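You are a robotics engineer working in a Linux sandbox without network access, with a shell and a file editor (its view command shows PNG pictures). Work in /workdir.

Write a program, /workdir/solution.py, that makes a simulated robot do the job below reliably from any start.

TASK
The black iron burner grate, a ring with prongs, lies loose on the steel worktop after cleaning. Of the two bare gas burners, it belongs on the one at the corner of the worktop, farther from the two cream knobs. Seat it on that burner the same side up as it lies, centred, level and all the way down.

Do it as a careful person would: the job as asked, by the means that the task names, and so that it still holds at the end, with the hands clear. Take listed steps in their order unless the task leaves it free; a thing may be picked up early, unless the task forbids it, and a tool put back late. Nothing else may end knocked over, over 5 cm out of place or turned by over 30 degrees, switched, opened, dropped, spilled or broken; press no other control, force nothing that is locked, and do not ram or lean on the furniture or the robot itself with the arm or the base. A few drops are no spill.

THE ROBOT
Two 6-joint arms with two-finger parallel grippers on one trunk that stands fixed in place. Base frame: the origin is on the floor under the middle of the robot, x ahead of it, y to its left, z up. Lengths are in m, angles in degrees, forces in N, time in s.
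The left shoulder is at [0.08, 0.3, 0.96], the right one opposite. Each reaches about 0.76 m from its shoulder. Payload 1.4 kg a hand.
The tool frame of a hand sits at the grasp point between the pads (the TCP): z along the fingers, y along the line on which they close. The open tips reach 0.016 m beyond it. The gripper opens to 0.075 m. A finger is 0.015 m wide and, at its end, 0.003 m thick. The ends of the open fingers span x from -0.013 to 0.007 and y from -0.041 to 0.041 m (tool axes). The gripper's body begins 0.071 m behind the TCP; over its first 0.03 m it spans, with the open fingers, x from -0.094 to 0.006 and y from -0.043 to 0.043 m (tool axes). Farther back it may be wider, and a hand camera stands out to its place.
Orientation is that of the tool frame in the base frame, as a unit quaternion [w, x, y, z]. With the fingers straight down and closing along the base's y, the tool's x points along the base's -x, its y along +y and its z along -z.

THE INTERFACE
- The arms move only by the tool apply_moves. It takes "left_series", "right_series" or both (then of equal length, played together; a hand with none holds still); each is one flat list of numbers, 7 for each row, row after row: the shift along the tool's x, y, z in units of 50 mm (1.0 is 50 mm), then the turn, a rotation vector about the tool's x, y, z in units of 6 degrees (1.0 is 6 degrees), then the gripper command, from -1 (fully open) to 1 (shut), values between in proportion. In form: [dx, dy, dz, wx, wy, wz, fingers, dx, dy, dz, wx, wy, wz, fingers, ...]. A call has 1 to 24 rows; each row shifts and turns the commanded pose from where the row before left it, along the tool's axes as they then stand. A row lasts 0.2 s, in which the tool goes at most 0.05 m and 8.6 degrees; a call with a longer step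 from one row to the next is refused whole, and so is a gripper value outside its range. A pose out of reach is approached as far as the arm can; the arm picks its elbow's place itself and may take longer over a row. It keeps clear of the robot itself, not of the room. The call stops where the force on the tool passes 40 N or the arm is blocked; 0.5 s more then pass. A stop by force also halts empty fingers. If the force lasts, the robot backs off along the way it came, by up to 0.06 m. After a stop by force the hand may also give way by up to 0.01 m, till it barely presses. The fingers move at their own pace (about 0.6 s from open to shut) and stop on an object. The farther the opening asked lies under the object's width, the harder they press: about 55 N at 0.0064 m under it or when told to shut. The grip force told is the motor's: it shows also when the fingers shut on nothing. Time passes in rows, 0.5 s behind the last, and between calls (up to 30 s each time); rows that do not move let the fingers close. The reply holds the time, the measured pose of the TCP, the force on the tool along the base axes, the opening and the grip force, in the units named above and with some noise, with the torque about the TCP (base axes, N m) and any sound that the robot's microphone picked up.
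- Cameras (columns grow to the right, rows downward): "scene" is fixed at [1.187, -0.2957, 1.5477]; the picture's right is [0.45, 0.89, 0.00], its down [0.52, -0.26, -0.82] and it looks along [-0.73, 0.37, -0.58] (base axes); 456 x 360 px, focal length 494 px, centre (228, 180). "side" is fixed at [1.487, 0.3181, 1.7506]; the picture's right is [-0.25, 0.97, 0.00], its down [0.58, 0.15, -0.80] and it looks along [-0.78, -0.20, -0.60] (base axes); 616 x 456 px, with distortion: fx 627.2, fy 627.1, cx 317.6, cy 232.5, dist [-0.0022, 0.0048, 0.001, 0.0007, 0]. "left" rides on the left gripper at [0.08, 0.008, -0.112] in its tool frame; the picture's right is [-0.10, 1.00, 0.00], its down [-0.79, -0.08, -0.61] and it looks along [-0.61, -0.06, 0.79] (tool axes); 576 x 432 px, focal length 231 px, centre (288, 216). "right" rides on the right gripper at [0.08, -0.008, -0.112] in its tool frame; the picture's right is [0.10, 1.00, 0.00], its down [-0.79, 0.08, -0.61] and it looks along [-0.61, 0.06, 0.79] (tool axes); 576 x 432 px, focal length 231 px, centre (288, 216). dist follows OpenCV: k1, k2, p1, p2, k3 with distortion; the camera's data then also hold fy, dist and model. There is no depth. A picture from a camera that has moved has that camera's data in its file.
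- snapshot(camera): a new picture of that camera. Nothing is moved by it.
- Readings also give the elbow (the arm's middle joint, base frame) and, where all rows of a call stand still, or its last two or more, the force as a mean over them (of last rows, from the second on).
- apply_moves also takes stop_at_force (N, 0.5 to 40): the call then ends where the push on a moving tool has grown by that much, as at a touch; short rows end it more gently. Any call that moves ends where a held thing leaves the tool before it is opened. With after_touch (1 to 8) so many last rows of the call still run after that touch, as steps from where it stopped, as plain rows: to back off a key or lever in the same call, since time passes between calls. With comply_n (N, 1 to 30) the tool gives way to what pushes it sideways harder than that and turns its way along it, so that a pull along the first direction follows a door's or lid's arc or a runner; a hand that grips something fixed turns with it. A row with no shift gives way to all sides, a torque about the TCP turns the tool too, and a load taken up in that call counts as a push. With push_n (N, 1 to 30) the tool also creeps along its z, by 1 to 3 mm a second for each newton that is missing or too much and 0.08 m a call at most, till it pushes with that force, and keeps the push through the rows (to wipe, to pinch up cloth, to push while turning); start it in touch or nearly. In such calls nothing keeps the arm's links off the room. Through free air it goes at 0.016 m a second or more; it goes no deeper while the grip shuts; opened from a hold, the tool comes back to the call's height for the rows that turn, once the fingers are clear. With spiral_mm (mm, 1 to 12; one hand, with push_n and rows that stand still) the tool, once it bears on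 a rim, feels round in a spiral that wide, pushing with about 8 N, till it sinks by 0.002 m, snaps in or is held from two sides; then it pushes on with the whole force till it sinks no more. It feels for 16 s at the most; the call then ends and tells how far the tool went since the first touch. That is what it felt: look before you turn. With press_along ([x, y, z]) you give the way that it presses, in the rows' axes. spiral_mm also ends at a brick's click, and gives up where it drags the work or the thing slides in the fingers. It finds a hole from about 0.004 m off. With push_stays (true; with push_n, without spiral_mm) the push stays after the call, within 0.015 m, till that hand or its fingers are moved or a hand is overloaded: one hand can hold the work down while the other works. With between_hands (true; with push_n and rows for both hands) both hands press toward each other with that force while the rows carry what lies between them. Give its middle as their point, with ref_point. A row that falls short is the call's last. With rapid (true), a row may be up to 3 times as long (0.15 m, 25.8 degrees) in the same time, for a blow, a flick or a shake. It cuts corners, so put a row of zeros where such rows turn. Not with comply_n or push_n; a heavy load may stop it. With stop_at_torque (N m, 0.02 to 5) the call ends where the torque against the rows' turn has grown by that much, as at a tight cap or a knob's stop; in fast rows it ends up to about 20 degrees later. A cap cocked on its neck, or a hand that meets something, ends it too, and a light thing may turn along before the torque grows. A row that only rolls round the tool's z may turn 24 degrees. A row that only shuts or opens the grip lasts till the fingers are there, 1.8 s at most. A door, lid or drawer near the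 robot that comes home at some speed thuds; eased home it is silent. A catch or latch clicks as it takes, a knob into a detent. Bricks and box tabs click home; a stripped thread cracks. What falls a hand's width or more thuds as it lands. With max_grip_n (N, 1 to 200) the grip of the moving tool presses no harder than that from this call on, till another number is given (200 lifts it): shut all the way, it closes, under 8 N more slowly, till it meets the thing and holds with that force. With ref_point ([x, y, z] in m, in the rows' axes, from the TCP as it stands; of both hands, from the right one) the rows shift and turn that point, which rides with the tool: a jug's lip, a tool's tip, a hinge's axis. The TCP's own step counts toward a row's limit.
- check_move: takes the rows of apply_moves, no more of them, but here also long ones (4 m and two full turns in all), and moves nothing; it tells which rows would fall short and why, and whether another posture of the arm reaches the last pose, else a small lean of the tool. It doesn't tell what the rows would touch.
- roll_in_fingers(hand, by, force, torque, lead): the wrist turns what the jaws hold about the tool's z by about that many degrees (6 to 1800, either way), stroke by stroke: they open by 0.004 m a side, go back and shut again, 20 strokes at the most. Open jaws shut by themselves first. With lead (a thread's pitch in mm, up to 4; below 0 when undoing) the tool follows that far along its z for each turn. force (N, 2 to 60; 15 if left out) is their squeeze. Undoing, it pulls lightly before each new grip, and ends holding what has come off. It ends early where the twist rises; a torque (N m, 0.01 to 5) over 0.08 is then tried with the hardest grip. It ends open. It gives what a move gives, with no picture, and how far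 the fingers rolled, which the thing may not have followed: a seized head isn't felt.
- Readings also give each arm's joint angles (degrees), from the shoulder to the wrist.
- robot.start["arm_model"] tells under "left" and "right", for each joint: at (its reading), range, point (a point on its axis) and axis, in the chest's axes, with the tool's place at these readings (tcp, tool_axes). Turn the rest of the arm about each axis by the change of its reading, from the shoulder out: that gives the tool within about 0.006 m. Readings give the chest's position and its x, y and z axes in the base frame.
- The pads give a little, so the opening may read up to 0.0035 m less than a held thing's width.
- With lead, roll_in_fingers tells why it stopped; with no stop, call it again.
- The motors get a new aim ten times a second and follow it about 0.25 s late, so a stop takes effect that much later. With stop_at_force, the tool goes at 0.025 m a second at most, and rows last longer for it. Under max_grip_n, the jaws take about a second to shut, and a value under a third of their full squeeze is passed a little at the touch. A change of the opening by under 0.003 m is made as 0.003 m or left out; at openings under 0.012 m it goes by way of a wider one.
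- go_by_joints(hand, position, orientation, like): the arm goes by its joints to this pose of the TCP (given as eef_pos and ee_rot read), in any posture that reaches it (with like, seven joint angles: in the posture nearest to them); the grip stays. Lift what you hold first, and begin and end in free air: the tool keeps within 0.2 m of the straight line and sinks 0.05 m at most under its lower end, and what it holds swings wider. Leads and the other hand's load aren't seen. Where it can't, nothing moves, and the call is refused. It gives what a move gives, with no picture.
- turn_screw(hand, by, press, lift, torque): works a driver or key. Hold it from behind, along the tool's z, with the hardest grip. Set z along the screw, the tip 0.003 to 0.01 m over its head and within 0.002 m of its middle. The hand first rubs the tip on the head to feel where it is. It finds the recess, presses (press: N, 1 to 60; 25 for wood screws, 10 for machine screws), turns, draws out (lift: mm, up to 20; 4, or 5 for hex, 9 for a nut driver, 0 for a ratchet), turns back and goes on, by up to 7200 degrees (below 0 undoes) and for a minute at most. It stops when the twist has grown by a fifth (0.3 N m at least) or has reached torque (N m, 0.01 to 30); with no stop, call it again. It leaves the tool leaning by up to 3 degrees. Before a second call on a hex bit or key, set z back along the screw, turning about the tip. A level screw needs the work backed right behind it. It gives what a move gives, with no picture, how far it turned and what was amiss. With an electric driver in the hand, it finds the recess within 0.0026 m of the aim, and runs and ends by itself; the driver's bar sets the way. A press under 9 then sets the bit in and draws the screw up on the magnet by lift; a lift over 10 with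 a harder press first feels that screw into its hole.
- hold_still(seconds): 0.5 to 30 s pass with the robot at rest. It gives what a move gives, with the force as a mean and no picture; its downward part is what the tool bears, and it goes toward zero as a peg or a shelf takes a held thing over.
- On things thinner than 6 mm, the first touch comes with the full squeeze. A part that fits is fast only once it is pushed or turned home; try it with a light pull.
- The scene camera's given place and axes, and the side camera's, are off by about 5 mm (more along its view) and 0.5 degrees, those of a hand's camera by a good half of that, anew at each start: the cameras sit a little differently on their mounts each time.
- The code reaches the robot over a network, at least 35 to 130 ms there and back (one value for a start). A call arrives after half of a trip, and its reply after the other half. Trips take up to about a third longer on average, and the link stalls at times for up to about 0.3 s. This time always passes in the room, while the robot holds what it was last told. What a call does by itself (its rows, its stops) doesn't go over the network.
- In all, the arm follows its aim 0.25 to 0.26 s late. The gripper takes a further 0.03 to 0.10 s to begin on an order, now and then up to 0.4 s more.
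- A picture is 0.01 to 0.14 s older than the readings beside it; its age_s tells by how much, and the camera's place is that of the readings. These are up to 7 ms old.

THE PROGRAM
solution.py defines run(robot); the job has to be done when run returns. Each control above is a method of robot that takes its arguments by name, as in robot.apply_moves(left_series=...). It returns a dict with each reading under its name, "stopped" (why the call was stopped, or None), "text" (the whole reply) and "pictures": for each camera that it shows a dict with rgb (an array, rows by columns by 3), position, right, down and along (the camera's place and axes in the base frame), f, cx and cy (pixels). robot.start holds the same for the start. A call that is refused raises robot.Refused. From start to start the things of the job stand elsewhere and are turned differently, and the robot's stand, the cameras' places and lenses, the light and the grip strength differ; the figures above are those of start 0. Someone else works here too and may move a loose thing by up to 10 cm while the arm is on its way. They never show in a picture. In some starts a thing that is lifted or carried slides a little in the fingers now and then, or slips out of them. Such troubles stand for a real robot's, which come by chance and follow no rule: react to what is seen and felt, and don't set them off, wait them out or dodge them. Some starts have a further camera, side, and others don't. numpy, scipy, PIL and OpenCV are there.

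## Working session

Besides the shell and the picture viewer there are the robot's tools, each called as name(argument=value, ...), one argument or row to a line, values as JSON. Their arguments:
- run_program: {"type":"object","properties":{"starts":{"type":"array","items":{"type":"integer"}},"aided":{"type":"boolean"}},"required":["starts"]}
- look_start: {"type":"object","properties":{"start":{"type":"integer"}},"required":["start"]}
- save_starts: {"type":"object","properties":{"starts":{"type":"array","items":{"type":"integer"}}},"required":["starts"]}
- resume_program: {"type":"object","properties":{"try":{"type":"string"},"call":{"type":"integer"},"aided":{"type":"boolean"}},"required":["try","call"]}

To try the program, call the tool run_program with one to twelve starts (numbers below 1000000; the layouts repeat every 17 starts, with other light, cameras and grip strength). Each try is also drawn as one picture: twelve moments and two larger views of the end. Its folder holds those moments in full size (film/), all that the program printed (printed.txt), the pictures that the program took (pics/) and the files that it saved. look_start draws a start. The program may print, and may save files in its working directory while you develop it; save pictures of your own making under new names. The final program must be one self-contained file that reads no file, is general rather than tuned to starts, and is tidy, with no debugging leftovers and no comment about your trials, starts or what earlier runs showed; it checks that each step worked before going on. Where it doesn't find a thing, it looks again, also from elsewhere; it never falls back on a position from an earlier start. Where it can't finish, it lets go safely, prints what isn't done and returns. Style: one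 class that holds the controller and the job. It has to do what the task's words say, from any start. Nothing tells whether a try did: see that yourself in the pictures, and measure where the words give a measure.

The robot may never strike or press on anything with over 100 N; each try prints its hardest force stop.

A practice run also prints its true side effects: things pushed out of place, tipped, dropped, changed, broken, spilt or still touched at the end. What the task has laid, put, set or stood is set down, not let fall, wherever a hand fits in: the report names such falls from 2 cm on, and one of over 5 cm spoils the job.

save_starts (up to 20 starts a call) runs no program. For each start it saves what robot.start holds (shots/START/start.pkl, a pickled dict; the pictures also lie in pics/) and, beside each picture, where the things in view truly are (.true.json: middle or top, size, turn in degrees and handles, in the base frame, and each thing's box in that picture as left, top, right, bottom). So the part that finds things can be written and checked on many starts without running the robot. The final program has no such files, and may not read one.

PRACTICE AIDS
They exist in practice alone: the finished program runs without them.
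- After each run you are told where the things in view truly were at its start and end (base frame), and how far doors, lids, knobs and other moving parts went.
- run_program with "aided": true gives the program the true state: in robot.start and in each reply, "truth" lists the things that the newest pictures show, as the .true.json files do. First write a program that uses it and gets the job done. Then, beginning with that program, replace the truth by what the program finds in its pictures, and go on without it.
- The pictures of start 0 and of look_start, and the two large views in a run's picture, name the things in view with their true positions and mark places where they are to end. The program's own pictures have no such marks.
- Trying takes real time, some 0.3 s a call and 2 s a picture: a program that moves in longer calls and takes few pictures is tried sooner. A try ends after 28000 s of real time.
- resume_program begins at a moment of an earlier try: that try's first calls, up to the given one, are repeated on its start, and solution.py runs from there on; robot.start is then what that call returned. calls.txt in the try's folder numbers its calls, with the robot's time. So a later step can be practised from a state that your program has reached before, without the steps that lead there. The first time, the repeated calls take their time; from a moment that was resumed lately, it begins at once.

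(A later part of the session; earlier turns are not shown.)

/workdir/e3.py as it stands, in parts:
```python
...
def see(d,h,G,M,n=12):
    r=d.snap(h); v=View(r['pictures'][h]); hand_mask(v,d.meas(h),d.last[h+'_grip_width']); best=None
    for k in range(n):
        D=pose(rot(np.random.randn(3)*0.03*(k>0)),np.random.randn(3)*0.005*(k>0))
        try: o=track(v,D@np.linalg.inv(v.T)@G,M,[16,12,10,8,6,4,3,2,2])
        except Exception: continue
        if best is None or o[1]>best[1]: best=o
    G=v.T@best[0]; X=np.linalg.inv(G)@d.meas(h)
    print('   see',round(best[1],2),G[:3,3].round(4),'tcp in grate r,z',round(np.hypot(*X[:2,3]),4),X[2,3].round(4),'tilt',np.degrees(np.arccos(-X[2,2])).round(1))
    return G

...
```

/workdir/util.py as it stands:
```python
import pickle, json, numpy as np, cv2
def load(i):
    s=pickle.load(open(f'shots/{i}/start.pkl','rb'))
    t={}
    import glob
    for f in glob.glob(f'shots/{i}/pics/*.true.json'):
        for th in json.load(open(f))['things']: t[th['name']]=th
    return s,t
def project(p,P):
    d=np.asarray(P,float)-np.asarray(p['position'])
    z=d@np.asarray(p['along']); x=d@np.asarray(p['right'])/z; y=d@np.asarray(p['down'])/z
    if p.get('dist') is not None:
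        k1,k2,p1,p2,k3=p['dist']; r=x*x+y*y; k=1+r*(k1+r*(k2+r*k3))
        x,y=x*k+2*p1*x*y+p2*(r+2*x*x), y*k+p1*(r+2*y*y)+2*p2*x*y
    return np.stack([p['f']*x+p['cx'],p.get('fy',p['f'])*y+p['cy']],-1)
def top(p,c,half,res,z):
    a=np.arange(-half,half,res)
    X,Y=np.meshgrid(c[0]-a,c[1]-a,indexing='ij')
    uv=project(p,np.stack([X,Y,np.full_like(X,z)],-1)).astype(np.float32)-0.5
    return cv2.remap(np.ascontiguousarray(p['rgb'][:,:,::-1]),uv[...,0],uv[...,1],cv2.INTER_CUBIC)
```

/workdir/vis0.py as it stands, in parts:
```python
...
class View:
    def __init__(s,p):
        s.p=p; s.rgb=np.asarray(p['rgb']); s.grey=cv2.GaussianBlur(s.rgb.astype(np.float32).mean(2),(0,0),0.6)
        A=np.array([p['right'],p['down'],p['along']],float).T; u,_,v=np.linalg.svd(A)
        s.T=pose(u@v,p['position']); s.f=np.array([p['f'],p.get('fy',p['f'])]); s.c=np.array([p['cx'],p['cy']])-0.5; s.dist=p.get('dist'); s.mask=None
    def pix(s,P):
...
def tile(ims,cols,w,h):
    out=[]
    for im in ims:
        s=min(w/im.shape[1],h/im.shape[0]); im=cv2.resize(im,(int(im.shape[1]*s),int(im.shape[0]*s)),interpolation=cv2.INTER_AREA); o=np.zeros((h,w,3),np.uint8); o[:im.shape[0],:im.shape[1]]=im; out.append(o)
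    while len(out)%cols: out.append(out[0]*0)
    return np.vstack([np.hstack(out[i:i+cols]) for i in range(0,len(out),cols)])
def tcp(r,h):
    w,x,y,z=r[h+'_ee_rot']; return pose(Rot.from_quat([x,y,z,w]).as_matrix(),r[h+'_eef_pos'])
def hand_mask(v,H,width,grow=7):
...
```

View /workdir/my/a.png

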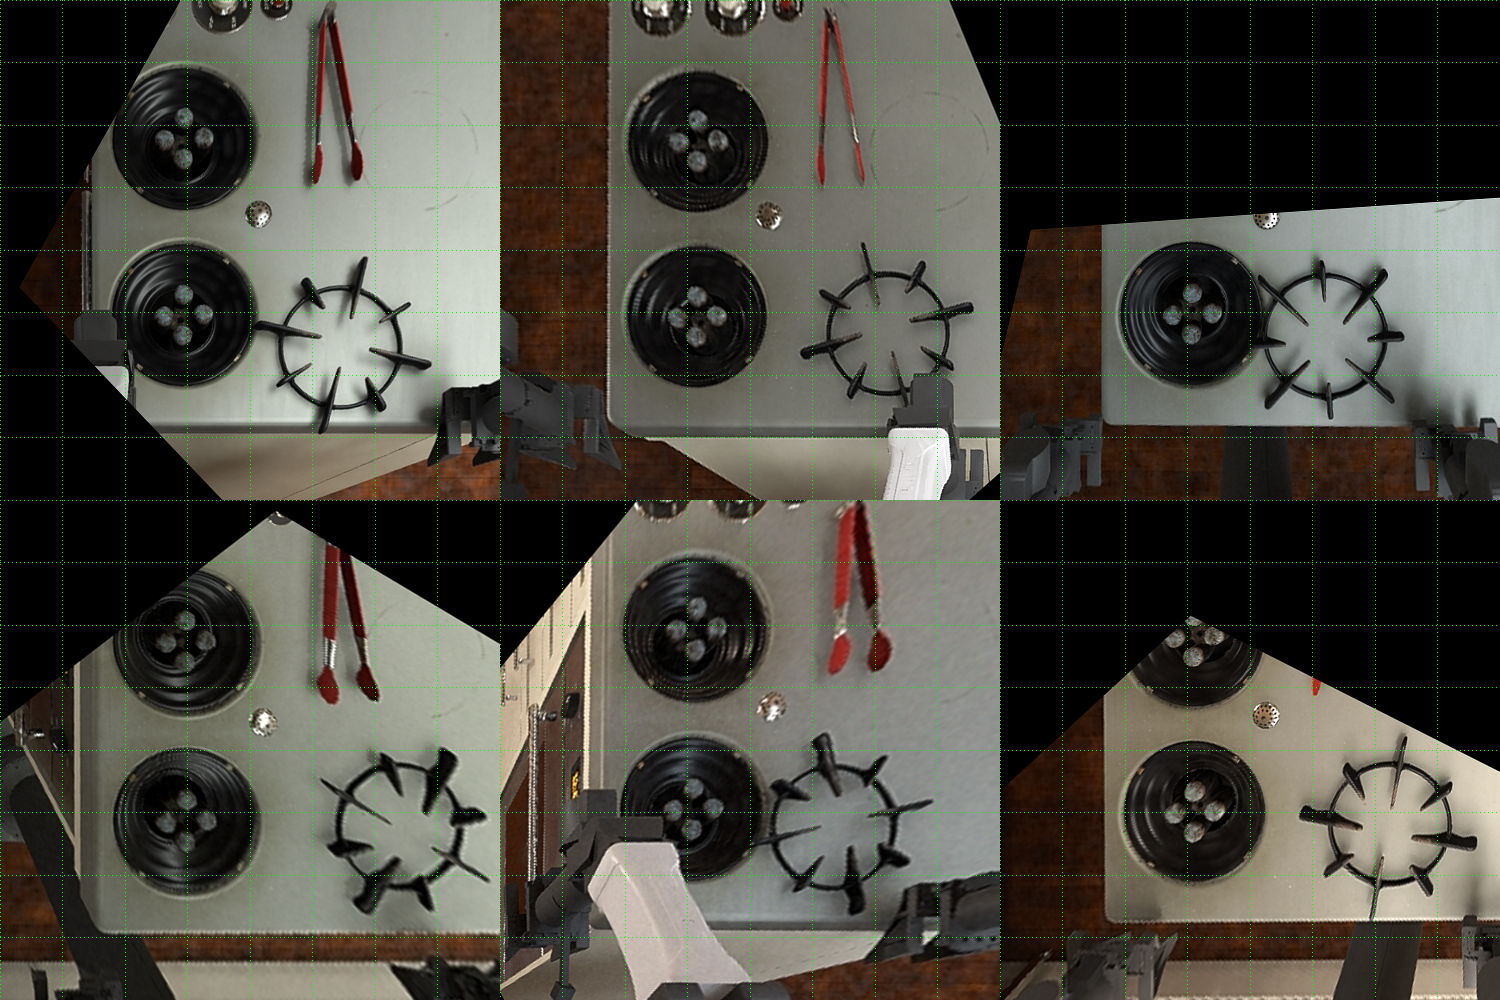

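```bash
cd /workdir; mkdir -p src; cat > src/a_vision.py <<'E'
"""Seat the loose burner grate on the burner at the corner of the worktop.

The grate and the burner are found by fitting their outlines to the pictures.
A prong that is pinched by its sides pivots under the grate's weight, so the
grate is lifted by a short prong clamped end to end. Where one arm cannot reach
both ends of the way, the grate is set down in between for the other one.
Lengths are in m and angles in radians; poses are 4 x 4 matrices.
"""
from types import SimpleNamespace

import cv2
import numpy as np
from scipy.ndimage import map_coordinates
from scipy.spatial.transform import Rotation

DEG = np.pi / 180

# The grate, from its middle at the level of its feet. The corners of a prong
# are (distance from the middle, height, radius of the rounded edge).
LONG_PRONG = np.array([
    [42.9, 19.9, 3.2], [96.0, 20.3, 3.3], [133.4, 20.1, 3.3], [138.1, 16.0, 3.3],
    [138.8, 5.0, 2.9], [135.8, 3.8, 3.2], [117.8, 9.9, 3.1], [94.0, 4.6, 3.5],
    [88.3, 7.2, 3.2], [69.0, 14.0, 2.5]]) / 1000
SHORT_PRONG = np.array([
    [66.5, 19.6, 3.0], [96.0, 20.0, 3.7], [115.0, 19.0, 4.0], [118.0, 11.3, 3.4],
    [93.2, 4.0, 2.9], [88.0, 7.3, 2.5]]) / 1000
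RING = np.array([95.3, 4.9, 3.6]) / 1000

# The burner, from its middle at the level of the worktop.
BOWL_RIM = np.array([0.114, -0.004, 0.0])
CAP_CIRCLE = 0.033

# The outline of a finger as its hand's camera sees it, in tool axes, with y
# counted outward from the pad.
FINGER = np.array([[-80, 0, -62], [-22, 0, -3], [-6, 0, 15], [2, 2, 16], [3, 6, 2], [3, 14, -35], [3, 22, -66], [3, 0, -71]]) / 1000

# How far a fit may leave its first guess: shifts, then turns, in base axes.
FREE = np.array([0.02, 0.02, 0.02, 0.1, 0.1, 0.1])
LYING = np.array([0.02, 0.02, 1e-6, 1e-6, 1e-6, 0.1])
UNTURNED = np.array([0.02, 0.02, 0.02, 1e-6, 1e-6, 1e-6])


# ---------------------------------------------------------------- geometry

def turn(x=0.0, y=0.0, z=0.0):
    """The pose that turns by this rotation vector."""
    result = np.eye(4)
    result[:3, :3] = Rotation.from_rotvec([x, y, z]).as_matrix()
    return result


def shift(x=0.0, y=0.0, z=0.0):
    result = np.eye(4)
    result[:3, 3] = x, y, z
    return result


def turn_about(point, vector):
    return shift(*point) @ turn(*vector) @ shift(*-point)


def transform(pose, points):
    return points @ pose[..., :3, :3].swapaxes(-1, -2) + pose[..., None, :3, 3]


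def inverse(pose):
    return np.linalg.inv(pose)


def length(vectors):
    return np.linalg.norm(vectors, axis=-1)


def unit(vectors):
    return vectors / (length(vectors)[..., None] + 1e-12)


def rotation_vector(pose):
    return Rotation.from_matrix(pose[:3, :3]).as_rotvec()


def difference(pose, other):
    """The shift and the turn, in base axes, that lead from other to pose."""
    return np.r_[(pose - other)[:3, 3], rotation_vector(pose @ inverse(other))]


def nudged(pose, step):
    """The pose after a shift and a turn about its own origin, in base axes."""
    return shift(*step[:3]) @ turn_about(pose[:3, 3], step[3:]) @ pose


def heading(pose):
    return np.arctan2(pose[1, 0], pose[0, 0])


def around(profile, angles):
    """Rows (radius, ...) as rows (x, y, ...) at these angles about the z axis."""
    profile = np.atleast_2d(profile)
    return np.vstack([np.c_[profile[:, :1] * [np.cos(a), np.sin(a)], profile[:, 1:]]
                      for a in np.atleast_1d(angles)])


# ---------------------------------------------------------------- outlines

def make_shape(plates, wires=()):
    """A dark body of plates and wires, each given as rows (x, y, z, edge radius)."""
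    beads, tangents = [], []
    for plate in plates:
        sides = unit(np.roll(plate, -1, 0)[:, :3] - plate[:, :3])
        beads.append(plate)
        tangents.append(unit(sides + np.roll(sides, 1, 0)))
    for line in [np.vstack([plate, plate[:1]]) for plate in plates] + list(wires):
        for a, b in zip(line, line[1:]):
            count = max(1, round(length((b - a)[:3]) / 0.003))
            beads.append(a + np.outer((np.arange(count) + 0.5) / count, b - a))
            tangents.append(np.tile(unit((b - a)[:3]), (count, 1)))
    beads = np.vstack(beads)
    return SimpleNamespace(points=beads[:, :3], radii=beads[:, 3], tangents=np.vstack(tangents),
                           plates=list(plates), wires=list(wires))


GRATE = make_shape(
    [around(LONG_PRONG if k % 2 else SHORT_PRONG, k * 45 * DEG) for k in range(8)],
    [around(RING, (k * 45 + np.linspace(7, 38, 21)) * DEG) for k in range(8)])
BOWL = make_shape([around(BOWL_RIM, np.arange(0, 360, 2) * DEG)])


def grate_with_bowl(grate, burner):
    """Both as one shape, in the grate's frame."""
    rim = BOWL.plates[0].copy()
    rim[:, :3] = transform(inverse(grate) @ burner, rim[:, :3])
    return make_shape(GRATE.plates + [rim], GRATE.wires)


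def fingers(opening):
    plate = np.c_[FINGER + [0, opening / 2, 0], np.zeros(len(FINGER))]
    return make_shape([plate, plate * [1, -1, 1, 1]])


def make_view(picture):
    rgb = np.asarray(picture["rgb"], np.float32)
    axes = np.array([picture[name] for name in ("right", "down", "along")]).T
    return SimpleNamespace(
        rgb=rgb, grey=cv2.GaussianBlur(rgb.mean(2), (0, 0), 0.6),
        hidden=np.zeros(rgb.shape[:2], np.uint8),
        pose=shift(*picture["position"]) @ turn(*rotation_vector(axes)),
        focal=np.array([picture["f"], picture.get("fy", picture["f"])]),
        centre=np.array([picture["cx"], picture["cy"]]) - 0.5, dist=picture.get("dist"))


def pixels(view, points):
    local = transform(inverse(view.pose), points)
    depth = np.maximum(local[..., 2], 0.005)
    x, y = local[..., 0] / depth, local[..., 1] / depth
    if view.dist is not None:
        k1, k2, p1, p2, k3 = view.dist
        r = np.minimum(x * x + y * y, 2.0)
        k = 1 + r * (k1 + r * (k2 + r * k3))
        x, y = (x * k + 2 * p1 * x * y + p2 * (r + 2 * x * x),
                y * k + p1 * (r + 2 * y * y) + 2 * p2 * x * y)
    return np.clip(np.stack([x, y], -1) * view.focal + view.centre, -3e4, 3e4)


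def sample(image, at):
    return map_coordinates(image, [at[..., 1], at[..., 0]], order=1, mode="nearest")


def masked(mask, at, zoom=1):
    """Which of these pixels lie in the mask or outside the picture."""
    at = (at + 0.5) * zoom - 0.5
    return map_coordinates(mask, [at[..., 1], at[..., 0]], order=0, cval=1) > 0


def silhouette(view, shape, pose, zoom=1):
    def fixed_point(points):
        at = (pixels(view, transform(pose, points)) + 0.5) * zoom - 0.5
        return np.round(at * 8).astype(np.int32)

    mask = np.zeros(np.multiply(view.grey.shape, zoom), np.uint8)
    for plate in shape.plates:
        cv2.fillPoly(mask, [fixed_point(plate[:, :3])], 1, shift=3)
    depths = transform(inverse(view.pose) @ pose, shape.points)[:, 2]
    for at, radius, depth in zip(fixed_point(shape.points).tolist(), shape.radii, depths):
        if depth > 0.015 and radius > 0:
            cv2.circle(mask, at, int(radius / depth * view.focal[0] * zoom * 8), 1, -1, shift=3)
    return mask


def contour(view, shape, pose, dark):
    """Points on the shape's outline that stand free of the shape dark: their
    places, their pixels and the outward normals in the picture."""
    beads = np.tile(transform(pose, shape.points), (2, 1))
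    tangents = np.vstack([shape.tangents, -shape.tangents]) @ pose[:3, :3].T
    rays = beads - view.pose[:3, 3]
    outward = np.cross(tangents, unit(rays))
    points = beads + unit(outward) * np.tile(shape.radii, 2)[:, None]
    at = pixels(view, points)
    normals = unit(pixels(view, points + 1e-4 * tangents) - at)[:, ::-1] * [1, -1]
    body = silhouette(view, dark, pose, 3)
    seen = ((length(outward) > 0.25) & (rays @ view.pose[:3, 2] > 0.03) & ~masked(view.hidden, at)
            & ~masked(body, at + normals, 3) & ~masked(body, at + 2.5 * normals, 3))
    return points[seen], at[seen], normals[seen]


def edge_offsets(view, at, normals, reach):
    """How far along each normal the picture steps from dark to light, and where it does."""
    steps = np.arange(-reach - 1, reach + 1.01, 0.5)
    profile = sample(view.grey, at[:, None] + normals[:, None] * steps[:, None])
    steps = steps[2:-2]
    slope = profile[:, 3:-1] - profile[:, 1:-3]
    contrast = (profile[:, 4:] - profile[:, :-4]) / (profile[:, 4:] + 8)
    before, middle, after = slope[:, :-2], slope[:, 1:-1], slope[:, 2:]
    peak = (middle > before) & (middle >= after) & (contrast[:, 1:-1] > 0.17)
    merit = peak * middle * np.exp(-0.5 * (steps[1:-1] / reach) ** 2)
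    exact = steps[1:-1] + 0.25 * peak * (before - after) / np.minimum(before - 2 * middle + after, -1e-6)
    best = np.arange(len(at)), merit.argmax(1)
    return exact[best], merit[best] > 0


def fit(view, shape, guess, freedom, reaches, dark=None):
    """Pull a shape's outline onto the picture's edges, within ever shorter reaches (pixels).

    Gives the pose, the count and share of outline points that then lie on an
    edge, and the doubt that these leave about the place."""
    pose = guess
    for reach in reaches:
        points, at, normals = contour(view, shape, pose, dark or shape)
        if len(at) < 20:
            return SimpleNamespace(pose=guess, count=0, share=0.0, doubt=1.0)
        offsets, found = edge_offsets(view, at, normals, reach)
        pull = np.stack([((pixels(view, points + 1e-5 * axis) - at) * normals).sum(1) / 1e-5
                         for axis in np.eye(3)], 1)
        noise = np.hypot(1.0, 0.0007 * length(pull))
        jacobian = np.c_[pull, np.cross(points - pose[:3, 3], pull)] / noise[:, None]
        offsets = offsets / noise
        prior = np.diag((reach / freedom) ** 2)
        step = np.zeros(6)
        for _ in range(5):
            weighted = jacobian.T * found / (1 + ((offsets - jacobian @ step) * 3 / reach) ** 2)
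            information = weighted @ jacobian + prior
            step = np.linalg.solve(information, weighted @ offsets + prior @ difference(guess, pose))
        pose = nudged(pose, step)
    good = found & (np.abs(offsets - jacobian @ step) < 0.9)
    return SimpleNamespace(pose=pose, count=good.sum(), share=good.mean(),
                           doubt=np.sqrt(np.trace(inverse(information)[:3, :3])))


def likely_poses(view, shape, guess, pivot, spread, count):
    """Poses near the guess at which the shape covers dark pixels and has light ones round it."""
    points, at, normals = contour(view, shape, guess, shape)
    if len(at) < 20:
        return []
    keep = np.linspace(0, len(at) - 1, 200).astype(int)
    across = normals[keep] @ view.pose[:3, :2].T
    probes = transform(inverse(guess), np.vstack([points[keep] - 0.003 * across,
                                                  points[keep] + 0.007 * across]))
    random = np.random.default_rng(0)
    steps = random.normal(size=(count, 600, 6)) * spread
    for blur, scatter in (3, 0.4), (2.5, 0.25), (2, 0.15), (1.5, 0.08), (1, 0.0):
        moves = np.tile(np.eye(4), steps.shape[:2] + (1, 1))
        moves[..., :3, :3] = Rotation.from_rotvec(steps.reshape(-1, 6)[:, 3:]).as_matrix().reshape(count, -1, 3, 3)
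        moves[..., :3, 3] = steps[..., :3] + pivot
        poses = moves @ shift(*-pivot) @ guess
        at = pixels(view, transform(poses, probes))
        inside, outside = np.split(sample(np.log(cv2.GaussianBlur(view.grey, (0, 0), blur) + 8), at), 2, -1)
        unseen = np.logical_or(*np.split(masked(view.hidden, at), 2, -1))
        order = np.argsort(-(np.clip(outside - inside, -0.5, 0.5) * ~unseen).sum(-1))
        best = np.take_along_axis(steps, order[:, :8, None], 1)
        steps = np.repeat(best, 25, 1) + random.normal(size=(count, 200, 6)) * spread * scatter
    return list(poses[np.arange(count), order[:, 0]])


# ---------------------------------------------------------------- searching

CELL = 0.003
AREA = np.stack(np.meshgrid(np.arange(0.2, 1.2, CELL), np.arange(-0.7, 0.7, CELL), [0.0],
                            indexing="ij"), -1)[:, :, 0]


def from_above(view, height):
    """The log brightness of the level area at this height, and which of it is in view."""
    at = pixels(view, AREA + [0, 0, height])
    return np.log(sample(view.grey, at) + 8), ~masked(view.hidden, at)


def stencil_sums(values, seen, offsets):
    """For each cell, the sum of the seen values at these offsets from it, and their count."""
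    cells = np.round(offsets / CELL).astype(int)
    half = np.abs(cells).max()
    kernel = np.zeros((2 * half + 1, 2 * half + 1), np.float32)
    np.add.at(kernel, tuple((cells + half).T), 1)
    return np.array([cv2.filter2D(np.float32(layer), -1, kernel, borderType=cv2.BORDER_CONSTANT)
                     for layer in (values * seen, seen)])


def peaks(scores, count, apart):
    """The best places in a stack of score maps, as (layer, x, y)."""
    for _ in range(count):
        layer, row, column = np.unravel_index(scores.argmax(), scores.shape)
        yield layer, AREA[row, column, 0], AREA[row, column, 1]
        scores = np.where(length(AREA - AREA[row, column]) < apart, -np.inf, scores)


def find_bowls(view, freedom):
    """Fits of the black, round drip bowls in a picture; their size tells their height."""
    heights = np.arange(0.76, 1.03, 0.025)
    angles = np.arange(0, 360, 5) * DEG
    scores = []
    for height in heights:
        light, seen = from_above(view, height)
        inside, inside_count = stencil_sums(light, seen, around([[0.07], [0.09], [0.105]], angles))
        outside, outside_count = stencil_sums(light, seen, around([[0.124], [0.134]], angles))
        contrast = outside / (outside_count + 0.01) - inside / (inside_count + 0.01)
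        scores.append(contrast * (inside_count > 1.2 * len(angles)) * (outside_count > 0.8 * len(angles)))
    bowls = []
    for layer, x, y in peaks(np.array(scores), 5, 0.1):
        bowl = fit(view, BOWL, shift(x, y, heights[layer]), freedom, (8, 6, 6, 4, 3, 2, 2))
        if (bowl.share > 0.6 and bowl.count > 110
                and all(length((bowl.pose - other.pose)[:2, 3]) > 0.15 for other in bowls)):
            bowls.append(bowl)
    return bowls


def worktop_beyond(view, bowl, other):
    """How much steel is seen past a bowl, on its side away from the other one (0 to 1)."""
    def colours(points):
        at = pixels(view, transform(bowl, points))
        at = at[~masked(view.hidden, at)]
        return np.log(np.stack([sample(view.rgb[..., k], at) for k in range(3)], -1) + 8)

    away = (bowl - other)[:2, 3]
    steel = np.median(colours(around([0.133, 0], np.arange(0, 360, 5) * DEG)), 0)
    patch = around([[radius, 0] for radius in np.arange(0.23, 0.3, 0.01)],
                   np.arctan2(away[1], away[0]) + np.linspace(-35, 35, 30) * DEG)
    change = colours(patch) - steel
    alike = (np.ptp(change, axis=1) < 0.12) & (np.abs(change.mean(1)) < 0.4)
    return (alike.sum() + 0.4 * (len(patch) - len(alike))) / len(patch)


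def find_burner(view, freedom):
    """The fit of the burner past which the worktop ends, with its x axis through a cap."""
    bowls = find_bowls(view, freedom)[:2]
    if not bowls:
        return None
    burner = bowls[0]
    if len(bowls) == 2:
        first, second = (bowl.pose for bowl in bowls)
        if worktop_beyond(view, second, first) < worktop_beyond(view, first, second):
            burner = bowls[1]
    angles = np.arange(0, 360, 5) * DEG
    caps = sample(view.grey, pixels(view, transform(burner.pose, around([CAP_CIRCLE, 0], angles))))
    burner.pose = burner.pose @ turn(z=np.angle(caps @ np.exp(4j * angles)) / 4)
    return burner


def find_grate(view, burner):
    """The fit of the grate, wherever it lies on the worktop or over this burner."""
    layers = []
    for height in burner[2, 3] + np.array([RING[1], 0.016]):
        light, seen = from_above(view, height)
        disc = cv2.getStructuringElement(cv2.MORPH_ELLIPSE, (17, 17))
        thin_and_dark = np.clip(cv2.morphologyEx(light, cv2.MORPH_BLACKHAT, disc) * 2 - 0.3, 0, 1)
        over_bowl = masked(silhouette(view, BOWL, burner), pixels(view, AREA + [0, 0, height]))
        layers.append((thin_and_dark, seen & ~over_bowl))
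    ring = stencil_sums(*layers[0], around(RING[:1], np.arange(0, 360, 5) * DEG))
    quarters = np.arange(4) * 90 * DEG
    turns = np.arange(0, 90, 3) * DEG
    scores = []
    for angle in turns:
        prongs = np.vstack([around(np.arange(0.08, 0.119, 0.005)[:, None], angle + quarters),
                            around(np.arange(0.065, 0.139, 0.004)[:, None], angle + quarters + 45 * DEG)])
        gaps = around([[0.06], [0.075], [0.12], [0.135]], angle + (np.arange(8) + 0.5) * 45 * DEG)
        iron, iron_count = ring + stencil_sums(*layers[1], prongs)
        stray, stray_count = stencil_sums(*layers[1], gaps)
        scores.append(iron / (iron_count + 12) - stray / (stray_count + 1))
    fits = []
    for layer, x, y in peaks(np.array(scores), 4, 0.02):
        guess = shift(x, y, burner[2, 3]) @ turn(z=turns[layer])
        for reaches in (4, 3, 2), (2, 2):
            grate = fit(view, GRATE, guess, LYING, reaches, grate_with_bowl(guess, burner))
            guess = grate.pose
        fits.append(grate)
    return max((grate for grate in fits if grate.share > 0.5 and grate.count > 40),
               key=lambda grate: grate.count, default=None)
E
cat > dev.py <<'E'
import sys; sys.path.insert(0,'/workdir/src')
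from a_vision import *
import a_vision as A, pickle
from util import load
from vis0 import tile
np.set_printoptions(suppress=True,linewidth=200)
def tcp(r,h):
    w,x,y,z=r[h+'_ee_rot']; return shift(*r[h+'_eef_pos'])@turn(*Rotation.from_quat([x,y,z,w]).as_rotvec())
def draw(v,shape,T,dark=None,S=3,crop=True):
    P,at,n=contour(v,shape,T,dark or shape); d,f=edge_offsets(v,at,n,2); f&=np.abs(d)<1
    im=cv2.resize((255*(v.rgb[:,:,::-1]/255.)**.6).astype(np.uint8),None,fx=S,fy=S,interpolation=cv2.INTER_CUBIC)
    for p,k in zip(at,f): cv2.circle(im,tuple(int(x) for x in (p+.5)*S),2,(0,255,0) if k else (0,0,255),-1)
    if not crop: return im
    lo=np.maximum(at.min(0)*S-20,0).astype(int); hi=(at.max(0)*S+20).astype(int)
    return im[lo[1]:hi[1],lo[0]:hi[0]]
E
cat > t_fixed.py <<'E'
from dev import *
import time,os
ids=[int(a) for a in sys.argv[1:]] or sorted(int(a) for a in os.listdir('shots')); R=[]
for i in ids:
    s,t=load(i); g=t['burner grate']; b=np.array(t["right burner's grate seat"]['top'])
    for c in ('scene','side'):
        if c not in s['pictures']: continue
        v=make_view(s['pictures'][c]); t0=time.time()
        bs=find_bowls(v,UNTURNED); B=find_burner(v,UNTURNED)
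        bs.sort(key=lambda b:b.pose[0,3]); w=[round(worktop_beyond(v,p.pose,q.pose),2) for p,q in(bs,bs[::-1])] if len(bs)==2 else len(bs)
        if B is None: print(i,c,'no burner'); continue
        G=find_grate(v,B.pose)
        if G is None: print(i,c,'no grate',w,B.pose[:3,3]); continue
        rel=((G.pose-B.pose)[:2,3]-(np.array(g['centre'])-b)[:2])*1000; R.append(np.r_[(B.pose[:3,3]-b)*1000,rel])
        print(i,c,np.array(w),'B',((B.pose[:3,3]-b)*1000).round(),round(heading(B.pose)/DEG),round(B.share,2),'G',rel.round(1),round((heading(G.pose)/DEG-g['yaw']+45)%90-45,1),round(G.share,2),G.count,round(time.time()-t0,1))
print(np.median(R,0),np.std(R,0))
E
python3 t_fixed.py
```

```text
0 scene [0.41 0.4 ] B [290. -16.  13.] 3 0.92 G [-275.9    7.5] 0.5 0.65 578 2.9
0 side [0.33 0.4 ] B [24.  5. 22.] -1 0.9 G [ 4.4 13.1] -0.0 0.65 525 2.7
1 scene [0.29 0.58] B [ 2. -7. -8.] 1 0.98 G [0.6 1.7] -0.5 0.84 811 2.6
1 side 1 B [282.   2.  -3.] 2 0.91 G [-283.1    2.4] -0.5 0.98 768 2.7
2 scene 1 B [280.  -0.   6.] 2 0.86 G [-282.     0.8] 0.1 0.98 794 2.6
2 side 1 B [ 7. -5.  8.] 0 0.85 G [-1.   1.6] -0.3 0.89 687 2.7
3 scene [0.  0.4] B [ 8. 19. 19.] 2 1.0 G [ 6.9 12.7] 0.7 0.71 603 2.6
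3 side 1 B [265.  27.  23.] -21 0.93 G [-269.7   14.6] 0.9 0.58 451 2.8
4 scene [0.48 0.44] B [268.  -9.  23.] 1 0.89 G [-276.6   11.2] -0.9 0.96 790 2.7
4 side 1 B [ 4. -1.  1.] 1 0.76 G [-1.6  1.4] -0.7 0.87 725 2.7
5 scene [0.5 0.4] B [284.  18.  26.] 2 0.95 G [-273.3   13.2] -0.3 0.91 698 2.6
5 side [0.92 0.4 ] B [280.  -4.   2.] 3 0.92 G [-283.9    3.4] -0.5 0.91 716 2.8
6 scene [0.  0.4] B [3. 3. 6.] 0 0.97 G [-0.1  1.2] -0.7 0.93 755 2.7
6 side [0.18 0.58] B [ 5. -1.  5.] 0 0.93 G [-0.8  1.2] -0.6 0.64 520 2.8
7 scene [0.21 0.51] B [-11.   3.  31.] 1 0.69 G [ 3.2 10.5] 0.3 0.88 771 2.7
7 side [0.09 0.54] B [ 0. -4. -1.] 0 0.96 G [1.3 1. ] 0.4 0.9 765 2.8
8 scene [0.5  0.42] B [270.  21.   6.] 2 0.9 G [-275.3    7.4] 0.2 0.86 731 2.7
8 side [0.58 0.72] B [-33.  25.  36.] 6 0.61 G [ 1.1 11.9] -0.3 0.76 676 2.7
9 scene [0.68 0.42] B [280.  10.   6.] 4 0.92 G [-278.3   -4.6] 1.4 0.93 768 2.6
9 side [0.25 0.4 ] B [26. 10. 24.] 2 0.9 G [ 9.4 10.9] 0.7 0.65 461 2.7
10 scene [0.06 0.6 ] B [-7.  2.  8.] 0 0.97 G [ 0.3 -0. ] -0.0 0.72 654 2.7
10 side [0.  0.4] B [-6.  1.  6.] 1 0.96 G [1.7 0.1] 0.3 0.84 655 2.7
11 scene [0.3  0.62] B [-0.  5.  3.] 1 0.96 G [0.6 0.7] 0.3 0.67 577 2.6
11 side 1 B [ 2. -4.  2.] 1 0.94 G [-2.5  1.1] -0.3 0.87 752 2.7
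12 scene [0.13 0.4 ] B [17. 12. 33.] 1 0.96 G [ 6.7 11.7] -0.2 0.76 561 2.6
12 side [0.25 0.54] B [-13.   8.  24.] 1 0.69 G [ 0.7 13.6] -0.5 0.56 481 2.7
13 scene [0.47 0.57] B [ 5. -4.  6.] 1 0.67 G [-1.3  0.6] -0.2 0.98 751 2.6
13 side [0.  0.4] B [ 2. -4.  3.] 1 0.89 G [-0.2  0.3] 0.3 0.89 632 2.7
14 scene 1 B [273. -16. -14.] 1 0.66 G [-281.9    3.1] 0.1 0.99 803 2.7
14 side [0.2  0.57] B [-2.  1. -7.] 0 0.95 G [ 0.5 -0.3] 0.4 0.74 603 2.7
15 scene [0.69 0.52] B [276.   3.  -1.] 2 0.85 G [-278.6    3.5] 0.4 0.99 779 2.6
15 side [0.1  0.55] B [1. 1. 2.] 0 0.96 G [-0.1  1.1] 0.3 0.85 706 2.7
16 scene [0.23 0.6 ] B [-16.  16.  25.] 1 0.75 G [ 1.3 12. ] -0.3 0.7 609 2.6
16 side 1 B [9. 1. 4.] 1 0.92 G [-0.3  2.5] -0.5 0.9 760 2.7
17 scene [0.26 0.75] B [-7.  2. 40.] 2 0.87 G [ 0.9 13.1] 0.1 0.93 848 2.7
17 side 1 B [278.   4.  14.] 1 0.91 G [-283.2    4. ] 0.0 0.93 813 2.8
18 scene [0.15 0.4 ] B [26. 10. 18.] 1 0.88 G [ 4.4 12.1] -0.7 0.82 659 2.7
18 side [0.   0.53] B [-0.  5. -6.] 0 0.92 G [ 0.6 -1.4] -0.3 0.75 584 2.7
19 scene [0.69 0.45] B [274.  10.   2.] 2 0.87 G [-279.5   -3.9] 0.8 0.93 878 2.6
19 side 1 B [  9. -10.  27.] 0 0.76 G [3.9 8.9] -0.1 0.6 508 2.7
[ 7.06417793  2.45606809  6.04015402 -0.17397586  2.79028225] [129.24247855   9.80600791  13.05520255 131.21533538   5.5858192 ]
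```

```bash
cd /workdir; cat > t2.py <<'E'
from dev import *
ims=[]
for i,c in [(0,'side'),(3,'scene'),(12,'side'),(17,'scene'),(10,'side'),(18,'side')]:
    s,t=load(i); v=make_view(s['pictures'][c]); b=min(find_bowls(v,UNTURNED),key=lambda b:b.pose[0,3]); ims.append(draw(v,BOWL,b.pose,S=6))
cv2.imwrite('my/a.png',tile(ims,3,560,430))
E
python3 t2.py
```

```text
(no output)
```

View /workdir/my/a.png

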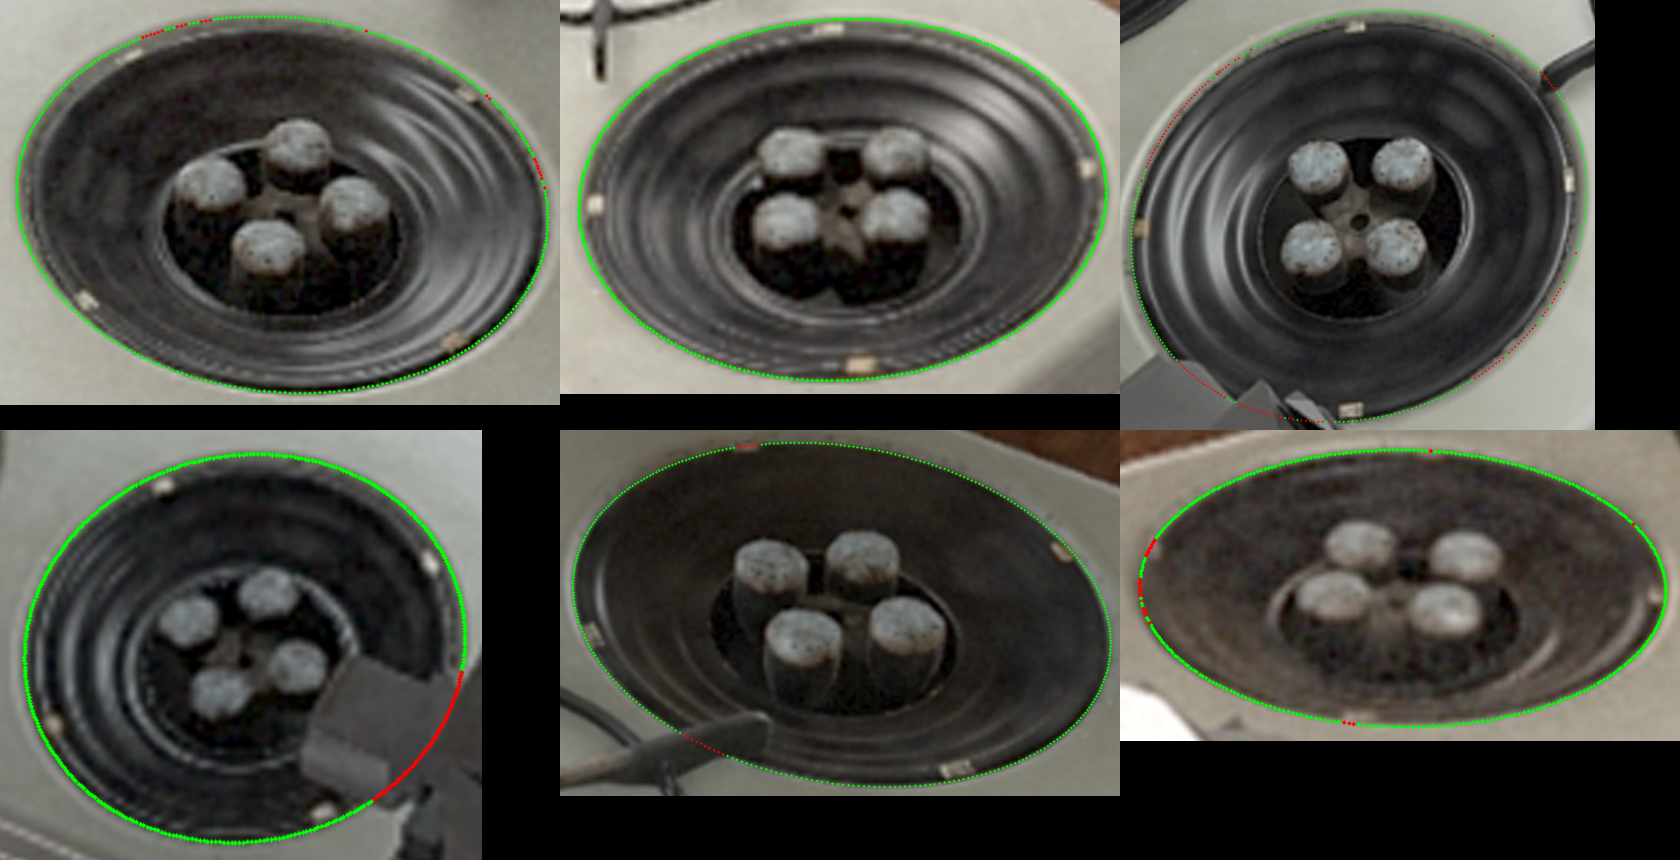

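```bash
cd /workdir; cat > t3.py <<'E'
from dev import *
from scipy.optimize import minimize
import os
LEVEL=np.array([0.02,0.02,0.02,1e-6,1e-6,0.1]); V=[]; dz=[]
for i in sorted(int(a) for a in os.listdir('shots')):
    s,t=load(i); g=t['burner grate']; b=np.array(t["right burner's grate seat"]['top']); G=shift(*g['centre'][:2],0.91)@turn(z=g['yaw']*DEG)
    for c in ('scene','side'):
        if c not in s['pictures']: continue
        v=make_view(s['pictures'][c]); f=fit(v,GRATE,G,LEVEL,(10,10,8,6,4,3,2,2),grate_with_bowl(G,shift(*b)))
        B=shift(*(b+(f.pose-G)[:3,3])); r=fit(v,BOWL,B,LYING*[1,1,1,1,1,1e-5],(4,3,2,2))
        if f.share>0.6: dz.append((f.pose-G)[:3,3])
        if f.share>0.6 and r.share>0.6: V.append((v,B,r.pose,i,c))
print(len(V),np.mean(dz,0),np.std(dz,0))
a=np.arange(-0.06,0.06,0.0005); X,Y=np.meshgrid(-a,-a,indexing='ij'); ims=[]
for h in(-0.004,-0.001,0.002,0.005):
    S=[sample(v.grey,pixels(v,transform(B,np.stack([X,Y,X*0+h],-1)))) for v,B,*_ in V]; m=np.mean([s/np.percentile(s,95) for s in S],0); ims.append(cv2.cvtColor(np.uint8(np.clip(m*220,0,255)),cv2.COLOR_GRAY2BGR))
cv2.imwrite('my/a.png',tile(ims,4,300,300))
def report(name,E):
    E=np.array(E)*1000; D=np.array([(B-v.pose)[:2,3]/(v.pose-B)[2,3] for v,B,*_ in V]); ok=length(E)<8
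    A_=np.c_[D[ok].ravel(),np.tile(np.eye(2),(ok.sum(),1))]; x=np.linalg.lstsq(A_,E[ok].ravel(),rcond=None)[0]; r=(E[ok].ravel()-A_@x).reshape(-1,2)
    print(name,'n',ok.sum(),'dh,bx,by',x.round(2),'std',r.std(0).round(2),'max',length(r).max().round(1)); return E
e0=report('rim',[(R-B)[:2,3] for v,B,R,*_ in V])
q=np.arange(4)*90*DEG; ang=np.arange(0,360,15)*DEG
for rc,ri,ro in [(0.032,(0.010,0.012),(0.017,0.019)),(0.032,(0.004,0.008,0.012),(0.019,0.021)),(0.033,(0.011,0.013),(0.016,0.018))]:
  for tr in (np.sqrt,lambda g:g):
    I=(around([rc,0],q)[:,None]+around([[r,0] for r in ri],ang)).reshape(-1,3); O=(around([rc,0],q)[:,None]+around([[r,0] for r in ro],ang)).reshape(-1,3); E=[]
    for v,B,R,*_ in V:
        def f(x):
            T=shift(x[0]/1000,x[1]/1000)@B@turn(z=x[2]*DEG); return tr(sample(v.grey,pixels(v,transform(T,O)))).mean()-tr(sample(v.grey,pixels(v,transform(T,I)))).mean()
        E.append(minimize(f,[0,0,0],method='Nelder-Mead',options=dict(initial_simplex=np.vstack([np.zeros(3),2*np.eye(3)]))).x[:2]/1000)
    e1=report('caps',E)
I=(around([0.109,-0.004],q+45*DEG)[:,None]+around([[0.002,0]],ang)).reshape(-1,3); O=np.vstack([transform(turn(z=s*0.1),I) for s in(-1,1)]); E=[]
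for v,B,R,*_ in V:
    def f(x):
        T=shift(x[0]/1000,x[1]/1000)@B@turn(z=x[2]*DEG); return sample(v.grey,pixels(v,transform(T,O))).mean()-sample(v.grey,pixels(v,transform(T,I))).mean()
    E.append(minimize(f,[0,0,0],method='Nelder-Mead',options=dict(initial_simplex=np.vstack([np.zeros(3),2*np.eye(3)]))).x[:2]/1000)
e2=report('clips',E); report('caps-clips',(e1-e2)/1000); report('rim-clips',(e0-e2)/1000)
E
python3 t3.py
```

```text
30 [-0.0004775   0.00128123  0.00103051] [0.00388673 0.00556974 0.00557253]
rim n 30 dh,bx,by [-0.89 -0.09 -0.06] std [1.39 1.29] max 5.1
caps n 30 dh,bx,by [-2.02 -1.04 -1.87] std [1.5  1.02] max 4.5
caps n 30 dh,bx,by [-2.13 -1.05 -1.99] std [1.41 0.86] max 4.3
caps n 30 dh,bx,by [-2.67 -0.93 -1.83] std [1.43 0.9 ] max 4.4
caps n 30 dh,bx,by [-2.35 -1.12 -1.98] std [1.41 0.86] max 4.2
caps n 30 dh,bx,by [-2.01 -1.04 -1.7 ] std [1.49 1.  ] max 4.1
caps n 30 dh,bx,by [-2.21 -0.92 -1.76] std [1.42 0.9 ] max 4.1
clips n 28 dh,bx,by [ 1.06 -0.33 -1.2 ] std [1.52 1.74] max 9.8
caps-clips n 27 dh,bx,by [-3.84 -0.09 -0.19] std [0.66 0.64] max 2.4
rim-clips n 27 dh,bx,by [-1.62  0.57  0.75] std [1.61 1.6 ] max 10.0
```

View /workdir/my/a.png

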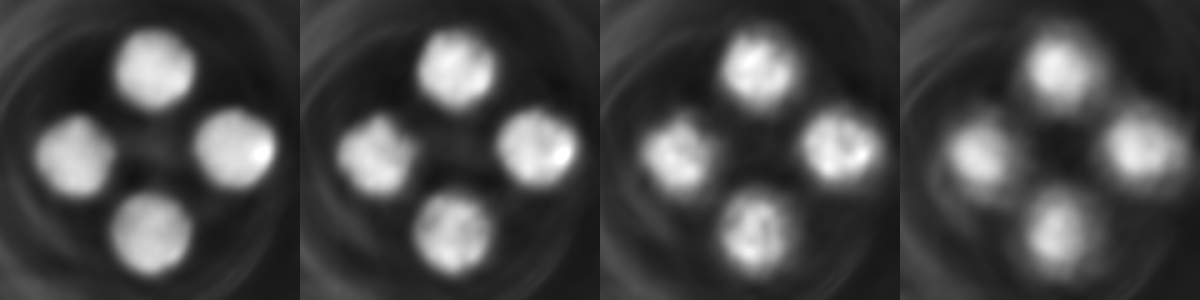

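```bash
cd /workdir; cat > t4.py <<'E'
from dev import *
from scipy.optimize import least_squares
V=[]
for i in range(20):
    s,t=load(i)
    for h in('left','right'):
        v=make_view(s['pictures'][h]); v.pose=inverse(tcp(s,h))@v.pose; v.hidden[285:]=1; V.append([v,np.eye(4),s[h+'_grip_width'],(i,h)])
F=np.array([[-75,0,-55],[-40,0,-25],[-14,0,2],[-4,0,16],[1,2,16],[3,6,1],[3,13,-30],[3,22,-66],[3,0,-71]],float); F0=F.copy()
def segd(v,T,w,F,p):
    out=[]
    for sg in(1,-1):
        Q=pixels(v,transform(T,(F/1000+[0,w/2,0])*[1,sg,1]))[:-1]; a=Q[:-1]; d=Q[1:]-a
        t=np.clip(((p[:,None]-a)*d).sum(-1)/(d*d).sum(-1),0,1); e=p[:,None]-a-t[...,None]*d
        out.append(length(e)*np.sign(d[:,0]*e[...,1]-d[:,1]*e[...,0]))
    o=np.hstack(out); return o[np.arange(len(p)),np.abs(o).argmin(1)]
for L in(14,10,8,6,4,3,3,3,3):
    A.FINGER=F/1000; obs=[]
    for e in V:
        v,T,w,_=e; sh=fingers(w)
        if L<14: e[1]=T=fit(v,sh,np.eye(4),UNTURNED*.3,(10,8,6,4,3,2,2)).pose
        P,at,n=contour(v,sh,T,sh); d,f=edge_offsets(v,at,n,L); obs.append((at+n*d[:,None])[f])
    m=np.mean([e[1][:3,3] for e in V],0)
    for e in V: e[1]=shift(*-m)@e[1]
    W=np.ones_like(F)*0.15; W[:4,1]=10
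    o=least_squares(lambda x:np.concatenate([segd(v,T,w,x.reshape(-1,3),p) for (v,T,w,_),p in zip(V,obs)]+[(x-F0.ravel())*W.ravel()]),F.ravel(),loss='soft_l1',f_scale=.5,max_nfev=8); F=o.x.reshape(-1,3); print(L,np.median(np.abs(o.fun)),m*1000)
print(F.round(1).tolist()); A.FINGER=F/1000
R=[fit(v,fingers(w),np.eye(4),UNTURNED*.3,(10,8,6,4,3,2,2)) for v,T,w,_ in V]
X=np.array([r.pose[:3,3]@v.pose[:3,:3] for r,(v,*_) in zip(R,V)])*1000; print(X[::2].mean(0),X[1::2].mean(0),X.std(0),np.abs(X).max(0),[round(r.share,2) for r in R][:0],np.percentile([r.share for r in R],[0,10,50]),R[0].doubt)
cv2.imwrite('my/a.png',tile([draw(V[k][0],fingers(V[k][2]),R[k].pose)[::-1,::-1] for k in(0,3,np.argmin([r.share for r in R]),21)],2,800,340))
E
python3 t4.py
```

```text
14 2.438735621361869 [0. 0. 0.]
10 0.2360511127458457 [0.1533986  0.01012014 0.01162179]
8 0.19811287205882513 [ 0.01124374 -0.00526062 -0.0047687 ]
6 0.19491018822663944 [-0.06068633 -0.06452324  0.0565511 ]
4 0.18522237895607171 [-0.03805842 -0.07175818  0.00941529]
3 0.1994161757932694 [-0.07978267 -0.09689296  0.132883  ]
3 0.19360873764057424 [-0.04683136 -0.09174292  0.07204591]
3 0.20368747789732106 [-0.08082178 -0.11289602  0.12761381]
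3 0.19967740007399848 [-0.03874204 -0.10589018  0.05074644]
[[-74.7, 0.0, -55.4], [-40.9, 1.3, -26.4], [-17.4, 0.0, 1.2], [-5.1, -0.0, 14.7], [7.1, 1.1, 18.2], [6.6, 7.1, -12.7], [8.4, 21.4, -51.6], [23.1, 10.8, -75.9], [3.0, 0.0, -71.0]]
[-0.35735798  0.1495822   0.21152354] [ 0.24184799 -0.0848383  -0.18336301] [1.86754795 1.82052505 2.33473779] [4.3715099  4.916751   6.20943193] [] [0.41025641 0.44175339 0.7475    ] 0.0012115930278855992
```

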